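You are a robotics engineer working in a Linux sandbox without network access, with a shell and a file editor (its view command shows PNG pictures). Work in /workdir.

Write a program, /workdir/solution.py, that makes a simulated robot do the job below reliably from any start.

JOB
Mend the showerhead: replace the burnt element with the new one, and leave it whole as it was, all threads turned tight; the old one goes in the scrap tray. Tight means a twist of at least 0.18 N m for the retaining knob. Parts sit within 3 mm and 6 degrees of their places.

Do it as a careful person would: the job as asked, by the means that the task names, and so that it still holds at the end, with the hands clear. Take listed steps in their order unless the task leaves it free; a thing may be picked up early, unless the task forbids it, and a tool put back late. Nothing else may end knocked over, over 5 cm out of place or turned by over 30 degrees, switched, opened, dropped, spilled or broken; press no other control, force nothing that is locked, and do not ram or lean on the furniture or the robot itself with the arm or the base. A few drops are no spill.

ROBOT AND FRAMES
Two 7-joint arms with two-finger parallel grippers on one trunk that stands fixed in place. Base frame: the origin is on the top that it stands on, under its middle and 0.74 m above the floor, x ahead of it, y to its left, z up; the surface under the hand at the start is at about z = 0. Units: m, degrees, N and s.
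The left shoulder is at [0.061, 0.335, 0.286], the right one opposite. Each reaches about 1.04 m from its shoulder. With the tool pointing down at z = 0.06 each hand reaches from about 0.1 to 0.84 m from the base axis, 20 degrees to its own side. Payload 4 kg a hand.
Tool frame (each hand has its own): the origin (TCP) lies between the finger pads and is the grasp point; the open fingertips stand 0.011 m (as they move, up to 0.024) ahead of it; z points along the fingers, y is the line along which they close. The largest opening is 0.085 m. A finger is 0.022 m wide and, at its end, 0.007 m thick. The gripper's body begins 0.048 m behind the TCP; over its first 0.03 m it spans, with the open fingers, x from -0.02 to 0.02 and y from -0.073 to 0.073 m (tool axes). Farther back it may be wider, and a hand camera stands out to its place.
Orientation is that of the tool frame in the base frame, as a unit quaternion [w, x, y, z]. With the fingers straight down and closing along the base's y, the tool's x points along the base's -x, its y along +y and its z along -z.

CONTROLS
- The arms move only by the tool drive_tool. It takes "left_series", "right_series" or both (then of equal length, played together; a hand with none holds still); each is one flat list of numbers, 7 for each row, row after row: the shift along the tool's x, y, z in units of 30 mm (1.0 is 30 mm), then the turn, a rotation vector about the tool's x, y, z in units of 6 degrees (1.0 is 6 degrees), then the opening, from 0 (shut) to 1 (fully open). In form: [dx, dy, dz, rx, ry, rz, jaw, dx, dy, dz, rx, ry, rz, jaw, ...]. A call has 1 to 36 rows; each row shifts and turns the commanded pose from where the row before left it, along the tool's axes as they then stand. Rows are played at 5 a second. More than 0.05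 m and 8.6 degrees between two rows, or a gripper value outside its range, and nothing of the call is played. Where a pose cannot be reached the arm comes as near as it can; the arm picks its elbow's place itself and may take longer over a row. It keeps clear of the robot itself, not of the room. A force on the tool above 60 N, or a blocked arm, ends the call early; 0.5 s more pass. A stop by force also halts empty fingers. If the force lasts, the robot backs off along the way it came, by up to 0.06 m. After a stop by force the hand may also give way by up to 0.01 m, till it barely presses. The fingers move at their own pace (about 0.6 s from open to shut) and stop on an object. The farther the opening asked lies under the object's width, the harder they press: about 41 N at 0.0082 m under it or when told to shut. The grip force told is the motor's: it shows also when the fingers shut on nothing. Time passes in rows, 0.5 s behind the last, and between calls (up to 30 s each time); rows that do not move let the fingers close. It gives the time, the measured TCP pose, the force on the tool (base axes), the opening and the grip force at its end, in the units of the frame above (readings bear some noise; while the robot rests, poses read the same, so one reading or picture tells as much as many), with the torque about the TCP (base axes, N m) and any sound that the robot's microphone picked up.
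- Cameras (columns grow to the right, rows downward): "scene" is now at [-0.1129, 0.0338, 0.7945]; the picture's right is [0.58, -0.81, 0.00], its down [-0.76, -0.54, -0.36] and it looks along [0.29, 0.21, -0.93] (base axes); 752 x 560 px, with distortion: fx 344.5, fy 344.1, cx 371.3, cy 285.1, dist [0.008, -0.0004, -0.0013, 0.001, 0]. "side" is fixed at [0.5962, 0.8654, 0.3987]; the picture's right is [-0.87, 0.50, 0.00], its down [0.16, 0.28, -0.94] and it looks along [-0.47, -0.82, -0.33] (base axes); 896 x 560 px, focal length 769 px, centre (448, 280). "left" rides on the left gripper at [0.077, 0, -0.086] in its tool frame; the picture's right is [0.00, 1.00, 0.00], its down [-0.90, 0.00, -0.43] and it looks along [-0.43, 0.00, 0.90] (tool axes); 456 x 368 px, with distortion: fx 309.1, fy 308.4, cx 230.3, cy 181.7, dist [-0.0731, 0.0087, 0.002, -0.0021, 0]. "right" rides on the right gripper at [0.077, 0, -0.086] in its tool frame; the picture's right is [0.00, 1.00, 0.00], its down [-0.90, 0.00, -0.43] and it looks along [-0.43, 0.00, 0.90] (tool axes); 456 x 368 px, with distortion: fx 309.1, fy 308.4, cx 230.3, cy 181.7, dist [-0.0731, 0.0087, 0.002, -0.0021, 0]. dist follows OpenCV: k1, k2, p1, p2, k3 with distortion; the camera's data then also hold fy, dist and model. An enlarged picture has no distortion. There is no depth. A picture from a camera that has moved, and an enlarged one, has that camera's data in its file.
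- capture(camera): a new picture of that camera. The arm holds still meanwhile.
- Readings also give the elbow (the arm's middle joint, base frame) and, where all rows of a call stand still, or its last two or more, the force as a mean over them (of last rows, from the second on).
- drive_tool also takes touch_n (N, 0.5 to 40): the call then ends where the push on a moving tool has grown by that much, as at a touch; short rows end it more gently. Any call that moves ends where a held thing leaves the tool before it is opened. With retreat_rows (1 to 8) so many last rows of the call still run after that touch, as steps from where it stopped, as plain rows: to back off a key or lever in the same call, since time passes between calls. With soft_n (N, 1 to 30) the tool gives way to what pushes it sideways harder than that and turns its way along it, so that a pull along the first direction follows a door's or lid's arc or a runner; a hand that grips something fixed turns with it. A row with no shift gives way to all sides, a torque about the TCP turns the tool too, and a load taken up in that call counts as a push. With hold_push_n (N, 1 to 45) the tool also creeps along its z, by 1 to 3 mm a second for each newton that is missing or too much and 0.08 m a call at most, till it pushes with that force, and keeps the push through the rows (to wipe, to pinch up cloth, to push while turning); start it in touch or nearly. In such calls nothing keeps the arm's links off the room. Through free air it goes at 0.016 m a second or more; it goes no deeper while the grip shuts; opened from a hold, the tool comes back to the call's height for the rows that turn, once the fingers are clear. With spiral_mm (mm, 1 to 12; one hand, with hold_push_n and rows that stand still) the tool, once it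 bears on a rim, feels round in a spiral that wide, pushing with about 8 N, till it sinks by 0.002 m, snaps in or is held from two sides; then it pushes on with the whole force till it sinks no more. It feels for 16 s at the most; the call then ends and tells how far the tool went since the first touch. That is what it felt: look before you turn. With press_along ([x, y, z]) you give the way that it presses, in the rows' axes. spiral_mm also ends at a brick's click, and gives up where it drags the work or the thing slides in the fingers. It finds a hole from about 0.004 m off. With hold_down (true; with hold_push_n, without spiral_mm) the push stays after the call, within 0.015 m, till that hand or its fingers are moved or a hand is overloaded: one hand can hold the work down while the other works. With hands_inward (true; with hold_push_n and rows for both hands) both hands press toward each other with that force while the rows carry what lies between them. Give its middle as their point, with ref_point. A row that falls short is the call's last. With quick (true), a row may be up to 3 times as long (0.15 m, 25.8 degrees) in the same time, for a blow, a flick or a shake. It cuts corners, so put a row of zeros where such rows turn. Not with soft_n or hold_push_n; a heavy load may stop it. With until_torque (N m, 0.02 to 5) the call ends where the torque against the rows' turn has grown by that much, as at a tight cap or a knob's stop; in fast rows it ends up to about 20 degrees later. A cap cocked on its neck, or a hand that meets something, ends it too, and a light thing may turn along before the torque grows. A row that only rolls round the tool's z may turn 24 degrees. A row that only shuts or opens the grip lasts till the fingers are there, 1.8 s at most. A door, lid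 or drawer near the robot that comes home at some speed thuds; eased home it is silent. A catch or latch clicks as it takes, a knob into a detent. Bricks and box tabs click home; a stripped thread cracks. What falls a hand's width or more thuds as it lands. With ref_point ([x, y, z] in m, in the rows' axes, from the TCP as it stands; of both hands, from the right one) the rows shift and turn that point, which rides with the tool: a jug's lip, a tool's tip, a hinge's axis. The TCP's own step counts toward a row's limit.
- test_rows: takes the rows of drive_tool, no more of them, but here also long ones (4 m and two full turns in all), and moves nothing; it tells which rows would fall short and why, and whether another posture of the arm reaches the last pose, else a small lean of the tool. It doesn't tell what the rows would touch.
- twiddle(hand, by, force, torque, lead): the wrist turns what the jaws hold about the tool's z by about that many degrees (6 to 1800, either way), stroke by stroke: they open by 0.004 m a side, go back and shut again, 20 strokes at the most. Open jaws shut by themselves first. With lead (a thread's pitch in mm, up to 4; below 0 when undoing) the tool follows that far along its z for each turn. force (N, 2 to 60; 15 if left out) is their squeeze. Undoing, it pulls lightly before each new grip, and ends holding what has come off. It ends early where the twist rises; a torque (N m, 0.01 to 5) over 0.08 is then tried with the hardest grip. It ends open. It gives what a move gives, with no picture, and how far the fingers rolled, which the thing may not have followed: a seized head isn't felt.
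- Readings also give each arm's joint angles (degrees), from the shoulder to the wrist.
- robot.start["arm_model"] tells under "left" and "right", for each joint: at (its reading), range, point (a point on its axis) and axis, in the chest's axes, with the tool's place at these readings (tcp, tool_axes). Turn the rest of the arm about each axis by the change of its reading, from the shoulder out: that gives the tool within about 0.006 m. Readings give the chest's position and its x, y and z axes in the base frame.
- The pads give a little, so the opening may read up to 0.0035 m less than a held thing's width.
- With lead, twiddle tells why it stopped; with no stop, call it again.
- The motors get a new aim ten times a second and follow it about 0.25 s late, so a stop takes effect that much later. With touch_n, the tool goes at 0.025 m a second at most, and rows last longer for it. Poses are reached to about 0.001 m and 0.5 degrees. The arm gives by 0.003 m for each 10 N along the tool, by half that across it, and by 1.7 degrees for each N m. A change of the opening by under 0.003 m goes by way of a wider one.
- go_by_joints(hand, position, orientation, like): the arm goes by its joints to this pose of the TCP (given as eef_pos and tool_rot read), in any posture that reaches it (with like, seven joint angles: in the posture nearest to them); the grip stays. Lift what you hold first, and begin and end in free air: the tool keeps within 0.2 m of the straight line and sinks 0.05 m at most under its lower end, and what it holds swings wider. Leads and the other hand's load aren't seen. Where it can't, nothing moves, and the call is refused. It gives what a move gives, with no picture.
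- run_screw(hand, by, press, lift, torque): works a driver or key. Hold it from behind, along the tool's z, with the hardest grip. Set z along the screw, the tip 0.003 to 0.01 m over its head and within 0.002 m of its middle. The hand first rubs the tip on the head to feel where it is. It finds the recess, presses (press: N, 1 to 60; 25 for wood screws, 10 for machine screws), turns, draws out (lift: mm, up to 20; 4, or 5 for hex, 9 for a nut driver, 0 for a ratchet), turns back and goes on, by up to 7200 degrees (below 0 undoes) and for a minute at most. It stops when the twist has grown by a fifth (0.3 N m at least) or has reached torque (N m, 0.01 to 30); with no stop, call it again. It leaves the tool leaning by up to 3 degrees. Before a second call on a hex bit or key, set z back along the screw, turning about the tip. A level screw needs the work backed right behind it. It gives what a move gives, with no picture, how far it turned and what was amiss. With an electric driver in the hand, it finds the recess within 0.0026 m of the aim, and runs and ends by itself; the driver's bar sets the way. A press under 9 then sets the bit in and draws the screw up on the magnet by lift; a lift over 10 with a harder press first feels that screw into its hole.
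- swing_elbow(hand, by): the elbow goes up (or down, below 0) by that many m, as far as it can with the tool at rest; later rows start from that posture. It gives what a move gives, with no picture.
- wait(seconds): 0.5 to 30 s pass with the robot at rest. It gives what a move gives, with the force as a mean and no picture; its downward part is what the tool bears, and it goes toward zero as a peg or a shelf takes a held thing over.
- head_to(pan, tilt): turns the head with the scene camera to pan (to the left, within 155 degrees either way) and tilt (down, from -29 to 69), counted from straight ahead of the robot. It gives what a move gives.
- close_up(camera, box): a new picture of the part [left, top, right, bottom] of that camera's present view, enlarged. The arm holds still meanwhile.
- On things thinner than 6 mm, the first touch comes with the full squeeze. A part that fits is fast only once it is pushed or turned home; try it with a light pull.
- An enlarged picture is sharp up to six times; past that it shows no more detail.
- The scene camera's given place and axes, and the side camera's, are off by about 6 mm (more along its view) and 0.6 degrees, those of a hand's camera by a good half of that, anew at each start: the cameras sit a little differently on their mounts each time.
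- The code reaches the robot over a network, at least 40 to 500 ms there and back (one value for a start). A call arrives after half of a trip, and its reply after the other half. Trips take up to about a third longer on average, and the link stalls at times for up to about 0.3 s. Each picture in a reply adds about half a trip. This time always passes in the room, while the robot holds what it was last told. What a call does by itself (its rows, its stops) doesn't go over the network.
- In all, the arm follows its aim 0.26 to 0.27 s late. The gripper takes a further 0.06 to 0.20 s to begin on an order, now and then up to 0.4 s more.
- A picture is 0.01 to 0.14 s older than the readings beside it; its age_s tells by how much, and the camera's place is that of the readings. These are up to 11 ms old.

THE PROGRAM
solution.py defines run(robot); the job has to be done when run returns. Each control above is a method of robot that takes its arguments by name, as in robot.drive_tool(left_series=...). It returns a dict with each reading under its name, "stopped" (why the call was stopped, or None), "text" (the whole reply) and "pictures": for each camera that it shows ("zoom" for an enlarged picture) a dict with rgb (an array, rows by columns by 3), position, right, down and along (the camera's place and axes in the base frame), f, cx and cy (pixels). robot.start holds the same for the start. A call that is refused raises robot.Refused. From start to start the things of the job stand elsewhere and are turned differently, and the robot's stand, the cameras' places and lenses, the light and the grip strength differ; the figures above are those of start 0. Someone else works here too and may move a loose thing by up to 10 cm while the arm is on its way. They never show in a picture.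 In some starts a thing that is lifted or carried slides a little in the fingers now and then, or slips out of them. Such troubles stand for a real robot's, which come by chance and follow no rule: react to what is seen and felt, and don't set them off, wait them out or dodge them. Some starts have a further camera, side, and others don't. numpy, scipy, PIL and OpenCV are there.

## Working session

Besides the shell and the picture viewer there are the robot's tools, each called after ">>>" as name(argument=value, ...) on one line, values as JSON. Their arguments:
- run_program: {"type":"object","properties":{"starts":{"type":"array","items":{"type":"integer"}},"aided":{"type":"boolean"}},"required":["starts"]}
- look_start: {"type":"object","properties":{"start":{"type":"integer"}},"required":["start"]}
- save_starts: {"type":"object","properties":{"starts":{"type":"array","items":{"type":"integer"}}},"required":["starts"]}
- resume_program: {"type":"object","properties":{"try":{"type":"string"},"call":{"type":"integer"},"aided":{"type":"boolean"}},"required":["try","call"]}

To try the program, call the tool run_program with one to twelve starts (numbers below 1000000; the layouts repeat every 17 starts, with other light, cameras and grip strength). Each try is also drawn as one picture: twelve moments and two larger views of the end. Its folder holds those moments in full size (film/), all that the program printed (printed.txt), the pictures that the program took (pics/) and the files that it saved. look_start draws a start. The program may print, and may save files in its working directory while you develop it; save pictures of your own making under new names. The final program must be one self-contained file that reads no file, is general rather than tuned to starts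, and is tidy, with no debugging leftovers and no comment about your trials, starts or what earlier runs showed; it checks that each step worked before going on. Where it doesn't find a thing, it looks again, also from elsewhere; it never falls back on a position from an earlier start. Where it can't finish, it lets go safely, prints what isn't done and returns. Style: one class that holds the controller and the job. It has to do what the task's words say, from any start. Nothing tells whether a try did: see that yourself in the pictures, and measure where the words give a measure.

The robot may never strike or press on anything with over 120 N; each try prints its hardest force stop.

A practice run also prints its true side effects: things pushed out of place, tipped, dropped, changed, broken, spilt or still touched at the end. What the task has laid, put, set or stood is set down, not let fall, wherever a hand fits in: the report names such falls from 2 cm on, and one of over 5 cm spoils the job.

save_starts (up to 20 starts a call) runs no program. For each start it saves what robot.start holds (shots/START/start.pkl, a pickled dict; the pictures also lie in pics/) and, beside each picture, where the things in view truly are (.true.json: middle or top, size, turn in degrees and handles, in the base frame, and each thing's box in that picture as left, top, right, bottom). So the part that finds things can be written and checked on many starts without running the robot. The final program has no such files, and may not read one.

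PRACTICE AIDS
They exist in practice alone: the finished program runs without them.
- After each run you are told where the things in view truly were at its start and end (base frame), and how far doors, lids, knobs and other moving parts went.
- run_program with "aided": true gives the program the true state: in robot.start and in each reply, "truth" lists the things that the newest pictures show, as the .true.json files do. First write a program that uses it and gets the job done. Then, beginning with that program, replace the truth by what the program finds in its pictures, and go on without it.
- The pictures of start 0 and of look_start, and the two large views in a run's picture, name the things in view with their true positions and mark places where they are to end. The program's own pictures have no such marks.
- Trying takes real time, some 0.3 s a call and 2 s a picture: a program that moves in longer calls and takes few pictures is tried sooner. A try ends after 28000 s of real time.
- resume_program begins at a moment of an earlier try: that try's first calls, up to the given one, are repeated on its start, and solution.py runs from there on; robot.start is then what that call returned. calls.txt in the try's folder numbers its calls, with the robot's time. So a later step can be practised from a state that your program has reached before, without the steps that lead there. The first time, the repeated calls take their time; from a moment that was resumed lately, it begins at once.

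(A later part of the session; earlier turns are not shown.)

```bash
cd /workdir; ls; wc -l src/*.py
```

```text
cam.py
d1.py
dev_truth.py
dev_vis.py
e1.py
e10.py
e11.py
e12.py
e13.py
e2.py
e3.py
e4.py
e5.py
e6.py
e7.py
e8.py
e9.py
kin.py
layouts.py
lib.py
log.txt
mk.sh
mkdev.sh
mock.py
mount3.npy
pics
runs
sheet.py
shots
sim.py
solution.py
src
start0
t1.py
t10.py
t11.py
t12.py
t13.py
t14.py
t15.py
t16.py
t17.py
t18.py
t2.py
t3.py
t4.py
t5.py
t6.py
t7.py
t8.py
t9.py
v
  137 src/a_head.py
  315 src/b_arm.py
  169 src/c_plan.py
  244 src/d_see.py
  222 src/e_find.py
  179 src/f_look.py
  271 src/g_handle.py
  209 src/h_job.py
 1746 total
```

```bash
cd /workdir; cat src/a_head.py src/b_arm.py
```

```text
"""Mend the showerhead: swap its burnt element for the new one and build it up again.

One hand (the worker) takes the parts off the rod, sets them on free places of the
table and puts them back. The other hand (the holder) steadies the showerhead by its
pipe while the knob is turned and while the burnt element is pulled.

A pose is [x, y, z, yaw, tilt]: the TCP, the turn about the vertical (180 puts the
hand's camera on the side away from the robot; it is never wrapped) and the lean about
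the line along which the fingers close. Lengths are in m, angles in degrees.
"""
import itertools
from functools import partial
from types import SimpleNamespace

import cv2
import numpy as np
from scipy import ndimage, optimize
from scipy.spatial.distance import cdist

HANDS = ("left", "right")
OTHER = {"left": "right", "right": "left"}
SIDE = {"left": 1.0, "right": -1.0}
UP = np.array([0.0, 0.0, 1.0])
FULL_OPENING = 0.085
MAX_ROWS = 36
TRAVEL_HEIGHT = 0.15          # fingertips and loads pass over the showerhead at this height
HOVER_HEIGHT = 0.20           # the TCP waits and looks over the rod at this height
ELBOW_CHOICES = (0.0, 0.10, -0.10, 0.20)      # how far the elbow may be put to the outer side
GRASP_TILTS = (0.0, 15.0, -15.0, 30.0, -30.0, 40.0, -40.0)
TRAY_TILTS = (0.0, 10.0, -10.0, 20.0, -20.0)
MOST_TILT = 10.0              # a part that leans more in the fingers is set down and taken anew
FINGER_ROOM = 0.015           # how much wider than a part the fingers open
TRIES = 4                     # for each step of the job
TIP_AHEAD = 0.0235            # from the TCP to the fingertips

# Balls (x, y, z, radius) that cover a hand, in its tool frame, and the camera post.
HAND_BALLS = np.array([
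    [0, 0.023, 0.008, 0.015], [0, -0.023, 0.008, 0.015],
    [0, 0.034, -0.024, 0.022], [0, -0.034, -0.024, 0.022],
    [0, 0.040, -0.058, 0.026], [0, -0.040, -0.058, 0.026],
    [0, 0, -0.088, 0.042], [0, 0, -0.130, 0.044], [-0.034, 0, -0.102, 0.030],
    [0.050, 0, -0.112, 0.022], [0.085, 0, -0.097, 0.027],
    [0.052, 0.024, -0.160, 0.026], [0.052, -0.024, -0.160, 0.026],
    [0, 0, -0.180, 0.046], [0, 0, -0.240, 0.046]])
POST_BALLS = np.array(
    [[0, 0, 0.025, 0.055], [0.030, 0, 0.080, 0.042], [-0.030, 0, 0.080, 0.042]]
    + [[-0.26 * (z - 0.09), 0, z, 0.032] for z in np.arange(0.13, 0.80, 0.05)])

# Poses (x, y, z, turn, tilt) from which the left hand looks at the table; the right one mirrors them.
SURVEYS = (
    ((0.40, 0.36, 0.38, 0.0, 12.0), (0.38, 0.11, 0.38, 0.0, 15.0), (0.25, 0.12, 0.38, 0.0, 12.0)),
    ((0.30, 0.62, 0.36, 70.0, 10.0), (0.33, 0.40, 0.36, -30.0, 0.0), (0.30, 0.20, 0.36, 30.0, 0.0),
     (0.22, 0.00, 0.36, -50.0, 10.0), (0.14, 0.10, 0.36, -80.0, 0.0)))

# The map of the table: its corner, cell size and cells, and the heights that it tells apart.
MAP_CORNER = np.array([-0.10, -0.60])
MAP_CELL = 0.005
MAP_SHAPE = (170, 260)
MAP_LEVELS = np.array([0.012, 0.025, 0.04, 0.055, 0.07, 0.09, 0.11, 0.135, 0.16, 0.19, 0.225, 0.27])
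OPEN_LEVELS = np.array([0.0, 0.012, 0.025, 0.04, 0.055])
CLUTTER_HEIGHT = 0.07
TRAY_HEIGHT = 0.024
TRAY_FLOOR = 0.004
LEAFLET_FROM = 0.36
LEAFLET_SLOPE = 1.4
LEAFLET_HEIGHT = 0.27

# The showerhead's pipe and thread.
PIPE_HEIGHT = 0.022
PIPE_END = 0.127
PIPE_GRIP = (0.085, 0.030)    # the holder's TCP: distance from the rod, height
PIPE_APPROACH = 0.13
PIPE_WIDTH = 0.024
PIPE_OPENING = 0.051
HOLDER_WAY = 0.28              # this far from the rod, the holder is low over the table
ROD_TOP = 0.128
THREAD_START = 0.1245         # the height of the knob's foot where the thread takes
PITCH = 0.00125
MOST_TURNS = 11.0
ROLL_STEP = 12.0
TIGHT_TORQUE = 0.30

# The parts. radius, height: outline; seat: height of the foot on the showerhead;
# grip: TCP above the foot; width: between the pads.
PARTS = {
    "knob": SimpleNamespace(radius=0.016, height=0.018, seat=0.116, grip=0.028, width=0.032),
    "rose": SimpleNamespace(radius=0.055, height=0.050, seat=0.066, grip=0.063, width=0.032),
    "strainer": SimpleNamespace(radius=0.043, height=0.016, seat=0.082, grip=0.029, width=0.022),
    "chamber": SimpleNamespace(radius=0.024, height=0.052, seat=0.030, grip=0.058, width=0.048),
    "burnt element": SimpleNamespace(radius=0.016, height=0.044, seat=0.030, grip=0.054, width=0.032),
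    "new element": SimpleNamespace(radius=0.016, height=0.044, seat=0.030, grip=0.054, width=0.032),
}

# Colours, counted from that of the table: the logs of red and of blue over green, their tolerance,
# and the least and the most of the log of green.
COLOURS = {
    "table": (0.0, 0.0, 0.09, -0.65, 1.0), "nearly table": (0.0, 0.0, 0.16, -0.9, 1.0),
    "blue": (-0.24, 0.28, 0.22, -1.2, 1.0),
    "pale": (0.22, -0.12, 0.14, -0.45, 2.0), "grey": (0.17, -0.06, 0.11, -0.8, 0.6),
    "dark": (0.3, -0.12, 0.25, -3.0, -0.2),
    "red": (1.02, -0.2, 0.26, -2.0, 1.0), "yellow": (0.43, -1.25, 0.28, -2.0, 1.0)}
GOOD_FIT = 0.5                # for a thing at its expected place
SURE_FIT = 0.66               # for a thing found anywhere
CAMERA_DOUBT = [-0.012, -0.006, 0.0, 0.006, 0.012]      # how far off in height things may seem before calibration
TILT_DOUBT = 0.05             # a held part counts as tipped only if that fits this much better

# What the things look like. sections: (z, radius, z, radius) of the solid pieces, from the foot up;
# rings: (z, radius) of the edges; face: (z, inner and outer radius) of a top face of the given colour.
SHAPES = {
    "knob": SimpleNamespace(
        sections=[(0.0, 0.0161, 0.015, 0.0161)], rings=[(0.0, 0.0161), (0.015, 0.0161), (0.018, 0.0119)],
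        face=(0.018, 0.002, 0.011), colour="blue"),
    "rose": SimpleNamespace(
        sections=[(0.0, 0.055, 0.033, 0.0537), (0.038, 0.016, 0.050, 0.016)],
        rings=[(0.0, 0.055), (0.033, 0.0537), (0.050, 0.016), (0.050, 0.0048)],
        face=(0.038, 0.027, 0.043), colour="pale", dots=(0.038, np.array([0.023, 0.031, 0.039, 0.046]))),
    "strainer": SimpleNamespace(
        sections=[(0.0, 0.043, 0.004, 0.043), (0.004, 0.011, 0.016, 0.011)],
        rings=[(0.004, 0.043), (0.016, 0.011), (0.016, 0.0052)], face=(0.004, 0.016, 0.040), colour="grey"),
    "chamber": SimpleNamespace(
        sections=[(0.0, 0.024, 0.052, 0.024)], rings=[(0.0, 0.024), (0.052, 0.024), (0.052, 0.0058)],
        face=(0.052, 0.010, 0.020), colour="blue"),
    "burnt element": SimpleNamespace(
        sections=[(0.0, 0.016, 0.044, 0.016)], rings=[(0.0, 0.016), (0.044, 0.016), (0.044, 0.005)],
        face=(0.044, 0.008, 0.013), colour="dark"),
    "new element": SimpleNamespace(
        sections=[(0.0, 0.016, 0.005, 0.016), (0.005, 0.015, 0.030, 0.015), (0.030, 0.016, 0.044, 0.016)],
        rings=[(0.0, 0.016), (0.030, 0.016), (0.044, 0.016), (0.044, 0.005)],
        face=(0.044, 0.008, 0.013), colour="pale"),
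    "body": SimpleNamespace(
        sections=[(0.0, 0.055, 0.030, 0.055), (0.030, 0.004, 0.1265, 0.004)],
        rings=[(0.066, 0.055), (0.066, 0.050), (0.128, 0.003)], face=(0.066, 0.0515, 0.0535), colour="pale"),
    "pipe": SimpleNamespace(
        sections=[(0.055, 0.012, 0.099, 0.012), (0.099, 0.015, 0.115, 0.015)],
        rings=[(0.099, 0.015), (0.115, 0.015)]),
}


class Mender:
    """The controller of both arms and the job that they do."""

    def __init__(self, robot):
        self.robot = robot
        self.state = dict(robot.start)
        self.arms = {hand: self.read_arm_model(hand) for hand in HANDS}
        self.aim, self.sent = {}, {}
        for hand in HANDS:
            self.adopt_reading(hand, near_yaw=0.0)
        self.jaw = {hand: 1.0 for hand in HANDS}
        self.held = {hand: None for hand in HANDS}
        self.lenses = {hand: self.read_lens(hand) for hand in HANDS}
        self.mount = {}               # correction of each calibrated hand camera
        self.table_colour = {}
        self.ground = np.zeros(MAP_SHAPE)
        self.open_at = np.zeros((len(OPEN_LEVELS), *MAP_SHAPE), bool)
        self.covered, self.in_tray = np.zeros((2, *MAP_SHAPE), bool)
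        self.loose = {}               # where the parts stand that are off the showerhead
        self.stack = ["burnt element", "chamber", "strainer", "rose", "knob"]
        self.parked_yaw = {}
        self.rod = self.pipe = self.tray = None
        self.worker = self.rod_yaw = None
        self.hold = None              # the plan by which the pipe is being held

    # ------------------------------------------------------------------ geometry

    @staticmethod
    def turn(vector):
        """The rotation matrix of a rotation vector (radians)."""
        return cv2.Rodrigues(np.asarray(vector, float))[0]

    @staticmethod
    def turn_vector(matrix):
        return cv2.Rodrigues(np.ascontiguousarray(matrix))[0].ravel()

    @staticmethod
    def heading(angle):
        return np.array([np.cos(np.radians(angle)), np.sin(np.radians(angle))])

    @staticmethod
    def bearing(vector):
        return np.degrees(np.arctan2(vector[1], vector[0]))

    @staticmethod
    def wrap(angle):
        return (angle + 180.0) % 360.0 - 180.0

    def tool_axes(self, pose):
        yaw, tilt = np.radians(pose[3:])
        return self.turn([0, 0, yaw]) @ np.diag([-1.0, 1.0, -1.0]) @ self.turn([0, tilt, 0])

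    @staticmethod
    def raised(pose, height):
        return np.array([pose[0], pose[1], height, pose[3], pose[4]])

    @staticmethod
    def line(start, end, step=0.045, turn=8.0):
        """The poses of the rows that lead from start to end."""
        change = np.asarray(end, float) - start
        count = max(np.linalg.norm(change[:3]) / step, np.hypot(*change[3:]) / turn)
        count = int(np.ceil(count - 1e-6))
        return [start + change * (k + 1) / count for k in range(count)]

    # ----------------------------------------------------------------- arm model

    def read_arm_model(self, hand):
        model = self.robot.start["arm_model"][hand]
        chest = np.array(self.robot.start["chest position"])
        axes = np.array(model["axis"])
        points = np.array(model["point"]) + chest
        return SimpleNamespace(
            at=np.radians(model["at"]), range=np.radians(model["range"]), points=points,
            axes=axes / np.linalg.norm(axes, axis=1, keepdims=True), base=points[0, :2],
            tcp=np.array(model["tcp"]) + chest, tool=np.array(model["tool_axes"]).T)

    def joints(self, hand):
        return np.radians(self.state[hand + "_joint angles"])

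    def chain(self, hand, joints):
        """Points and axes of the joints, the TCP and the tool's axes."""
        arm = self.arms[hand]
        rotation, shift = np.eye(3), np.zeros(3)
        points, axes = np.empty((7, 3)), np.empty((7, 3))
        for k in range(7):
            points[k] = rotation @ arm.points[k] + shift
            axes[k] = rotation @ arm.axes[k]
            step = self.turn(axes[k] * (joints[k] - arm.at[k]))
            rotation, shift = step @ rotation, step @ (shift - points[k]) + points[k]
        return points, axes, rotation @ arm.tcp + shift, rotation @ arm.tool

    @staticmethod
    def outward(hand, points):
        """The level direction from the line of shoulder and wrist to the outer side of an arm."""
        side = SIDE[hand] * np.cross(UP, points[5] - points[1])
        return side / np.linalg.norm(side)

    def elbow_offset(self, hand, joints):
        points = self.chain(hand, joints)[0]
        return self.outward(hand, points) @ (points[3] - points[1])

    def solve(self, hand, joints, pose, elbow_out=None):
        """The joints at a pose, reached with the least motion, as the arm does it; else None.

        With elbow_out, the elbow is put that far to the outer side of the arm.
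        """
        wanted = self.tool_axes(pose)
        for _ in range(5 if elbow_out is None else 25):
            points, axes, tcp, tool = self.chain(hand, joints)
            error = np.r_[pose[:3] - tcp, self.turn_vector(wanted @ tool.T)]
            jacobian = np.vstack([np.cross(axes, tcp - points).T, axes.T])
            if elbow_out is not None:
                outward = self.outward(hand, points)
                error = np.r_[error, elbow_out - outward @ (points[3] - points[1])]
                lever = np.cross(axes, points[3] - points) @ outward * (np.arange(7) < 3)
                jacobian = np.vstack([jacobian, lever])
            if np.abs(error).max() < 1e-3:
                low, high = self.arms[hand].range.T
                margin = np.radians([4, 4, 4, 2, 4, 4, 6])
                bent = joints[3] > np.radians(18)
                return joints if bent and np.all((joints > low + margin) & (joints < high - margin)) else None
            damped = jacobian @ jacobian.T + 1e-5 * np.eye(len(error))
            joints = joints + np.clip(jacobian.T @ np.linalg.solve(damped, error), -0.3, 0.3)
        return None

    def trace(self, hand, joints, poses):
        """The joints at each of the poses, or None if one of them is out of reach."""
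        postures = []
        for pose in poses:
            joints = self.solve(hand, joints, pose)
            if joints is None:
                return None
            postures.append(joints)
        return postures

    def rest_pose(self, hand):
        return np.array([0.34, 0.56 * SIDE[hand], 0.30, 180.0 + 40.0 * SIDE[hand], 0.0])

    def facing_out(self, hand, place):
        """The yaw at which the wrist is in the middle of its range."""
        return 180.0 + self.bearing(np.asarray(place[:2]) - self.arms[hand].base)

    def posture(self, hand, pose, elbow_out=0.0):
        """The joints at a pose with the elbow up, or that far to the outer side; else None."""
        yaw = self.facing_out(hand, pose)
        joints = np.radians([SIDE[hand] * (180.0 - yaw), 25.0, 0.0, 95.0, 0.0, 60.0, SIDE[hand] * (yaw - pose[3])])
        for out in np.linspace(0.0, elbow_out, 1 + int(np.ceil(abs(elbow_out) / 0.05))):
            joints = None if joints is None else self.solve(hand, joints, pose, out)
        return joints

    def balls(self, hand, joints):
        """Balls that cover an arm: its column (4), upper arm (7), forearm (6), hand and load (1)."""
        points, _, tcp, tool = self.chain(hand, joints)
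        column = [[*points[0, :2], z, 0.05] for z in (0.04, 0.10, 0.16, 0.22)]
        upper = np.c_[np.linspace(points[1], points[3], 7), [0.068, 0.062, 0.055, 0.048, 0.048, 0.055, 0.062]]
        fore = np.c_[np.linspace(points[3], points[5], 7)[1:], [0.05, 0.045, 0.042, 0.042, 0.048, 0.055]]
        tool_balls = np.c_[tcp + HAND_BALLS[:, :3] @ tool.T, HAND_BALLS[:, 3]]
        load = [*(tcp + 0.02 * tool[:, 2]), PARTS[self.held[hand].name].radius if self.held[hand] else 0.0]
        return np.vstack([column, upper, fore, tool_balls, load])

    @staticmethod
    def gap(first, second):
        return (cdist(first[:, :3], second[:, :3]) - first[:, 3:] - second[:, 3]).min()

    def robot_gap(self, balls, other):
        """How far an arm keeps from its own column, the camera post and the other arm."""
        return min(self.gap(balls[16:], balls[:8]), self.gap(balls[4:], POST_BALLS), self.gap(balls[4:], other))

    # ------------------------------------------------------------ map of the table

    @staticmethod
    def map_points():
        cells = np.stack(np.indices(MAP_SHAPE), axis=-1)
        return MAP_CORNER + MAP_CELL * cells

    @staticmethod
    def map_cells(points):
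        cells = np.rint((np.asarray(points)[..., :2] - MAP_CORNER) / MAP_CELL).astype(int)
        cells = np.clip(cells, 0, np.array(MAP_SHAPE) - 1)
        return cells[..., 0], cells[..., 1]

    @staticmethod
    def depth(cells):
        """For each of these cells, the distance from their edge."""
        return ndimage.distance_transform_edt(cells) * MAP_CELL

    def showerhead_distance(self, length=PIPE_END):
        """For each cell, the distance from the rod and from a line of this length along the pipe."""
        offset = self.map_points() - self.rod
        along = np.clip(offset @ self.heading(self.pipe), 0.0, length)
        from_pipe = np.linalg.norm(offset - along[..., None] * self.heading(self.pipe), axis=-1)
        return np.linalg.norm(offset, axis=-1), from_pipe

    def heights(self, without=()):
        """How high things stand on the table, apart from those named."""
        heights = self.ground.copy()
        if "clutter" in without:
            heights[heights <= CLUTTER_HEIGHT] = np.minimum(heights[heights <= CLUTTER_HEIGHT], TRAY_HEIGHT)
        if self.rod is not None and "showerhead" not in without:
            from_rod, from_pipe = self.showerhead_distance()
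            for inside, height in ((from_pipe < 0.016, 0.04), (from_rod < 0.057, 0.11), (from_rod < 0.018, 0.135)):
                heights[inside] = np.maximum(heights[inside], height)
        for name, place in self.loose.items():
            if name not in without:
                inside = np.linalg.norm(self.map_points() - place[:2], axis=-1) < PARTS[name].radius + 0.002
                heights[inside] = np.maximum(heights[inside], PARTS[name].height)
        return heights

    def room(self, without=()):
        """For each level and cell, the distance to the nearest thing that reaches up to that level."""
        heights = self.heights(without)
        below = np.r_[0.0, MAP_LEVELS[:-1]]
        fields = [cv2.distanceTransform((heights <= level).astype(np.uint8), cv2.DIST_L2, 5) for level in below]
        return np.minimum(np.array(fields), 1000.0) * MAP_CELL

    def room_gap(self, room, balls):
        rows, columns = self.map_cells(balls)
        above = np.maximum(balls[:, 2] - MAP_LEVELS[:, None], 0.0)
        return (np.hypot(room[:, rows, columns], above) - balls[:, 3]).min()

    # -------------------------------------------------------------------- motion

    def call(self, control, **arguments):
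        reply = getattr(self.robot, control)(**arguments)
        self.state.update(reply)
        return reply

    def measured(self, hand):
        """The TCP and the tool's axes as they read."""
        w, *vector = self.state[hand + "_tool_rot"]
        length = np.linalg.norm(vector)
        axes = self.turn(np.array(vector) * 2.0 * np.arctan2(length, w) / max(length, 1e-9))
        return np.array(self.state[hand + "_eef_pos"]), axes

    def adopt_reading(self, hand, near_yaw):
        tcp, axes = self.measured(hand)
        yaw = near_yaw + self.wrap(self.bearing(axes[:, 1]) - 90.0 - near_yaw)
        tilt = np.degrees(np.arctan2(axes[2, 0], -axes[2, 2]))
        self.aim[hand] = np.r_[tcp, yaw, tilt]
        self.sent[hand] = (tcp, axes)

    def series(self, hand, poses, jaws):
        """The rows for drive_tool that lead through the poses."""
        tcp, axes = self.sent[hand]
        rows = []
        for pose, jaw in zip(poses, jaws):
            next_axes = self.tool_axes(pose)
            turn = np.degrees(self.turn_vector(axes.T @ next_axes))
            rows += [*(axes.T @ (pose[:3] - tcp) / 0.03), *(turn / 6.0), jaw]
            tcp, axes = pose[:3], next_axes
        return [round(float(value), 6) for value in rows]

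    def drive(self, hand, poses, jaws=None, **options):
        """Play the poses. Tell whether a touch or torque that was asked for ended them early."""
        jaws = [self.jaw[hand]] * len(poses) if jaws is None else jaws
        for first in range(0, len(poses), MAX_ROWS):
            some, some_jaws = poses[first:first + MAX_ROWS], jaws[first:first + MAX_ROWS]
            start = self.aim[hand]
            reply = self.call("drive_tool", **{hand + "_series": self.series(hand, some, some_jaws)}, **options)
            self.jaw[hand] = some_jaws[-1]
            short = "out of reach" in reply["text"]
            if not reply["stopped"] and not short:
                self.aim[hand] = np.array(some[-1])
                self.sent[hand] = (self.aim[hand][:3].copy(), self.tool_axes(some[-1]))
                continue
            asked = not short and "asked" in reply["stopped"]
            if asked and "touch_n" in options and self.adopt_touch(hand, start, some[-1]):
                return True
            joints_turn = [self.wrap(pose[3] - self.bearing(self.measured(hand)[1][:, 1]) + 90.0) for pose in some]
            self.adopt_reading(hand, near_yaw=some[int(np.argmin(np.abs(joints_turn)))][3])
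            if not asked:
                raise RuntimeError(f"the {hand} arm was stopped: {reply['stopped'] or 'out of reach'}")
            return True
        return False

    def adopt_touch(self, hand, start, end):
        """After a touch, the commanded pose lies on the line of the rows, as far as the tool got."""
        length = np.linalg.norm(end[:3] - start[:3])
        if length < 1e-4:
            return False
        share = (self.measured(hand)[0] - start[:3]) @ (end[:3] - start[:3]) / length ** 2
        self.aim[hand] = start + (end - start) * share
        self.sent[hand] = (self.aim[hand][:3].copy(), self.tool_axes(self.aim[hand]))
        return True

    def move(self, hand, pose, step=0.045, still=0, **options):
        return self.drive(hand, self.line(self.aim[hand], pose, step) + [np.array(pose)] * still, **options)

    def move_to_height(self, hand, height, step=0.045, still=0, **options):
        return self.move(hand, self.raised(self.aim[hand], height), step, still, **options)

    def set_jaw(self, hand, opening):
        self.drive(hand, [self.aim[hand]] * 2, [min(opening / FULL_OPENING, 1.0)] * 2)
        return self.state[hand + "_width"]

    def mean_force(self, hand):
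        return np.array(self.state.get(hand + "_mean force") or self.state[hand + "_force"])

    def go_by_joints(self, hand, pose, joints):
        yaw, tilt = np.radians(pose[3:]) / 2.0 + [0.0, np.pi / 2.0]
        orientation = [np.cos(yaw) * np.cos(tilt), -np.sin(yaw) * np.sin(tilt),
                       np.cos(yaw) * np.sin(tilt), np.sin(yaw) * np.cos(tilt)]
        try:
            reply = self.call("go_by_joints", hand=hand, position=pose[:3].tolist(),
                              orientation=[float(value) for value in orientation], like=np.degrees(joints).tolist())
        except self.robot.Refused:
            return False
        self.adopt_reading(hand, near_yaw=pose[3])
        if reply["stopped"] or np.linalg.norm(self.aim[hand][:3] - pose[:3]) > 0.01:
            raise RuntimeError(f"the {hand} arm was stopped on its way: {reply['stopped']}")
        self.aim[hand] = np.array(pose)
        self.sent[hand] = (pose[:3].copy(), self.tool_axes(pose))
        return True
```

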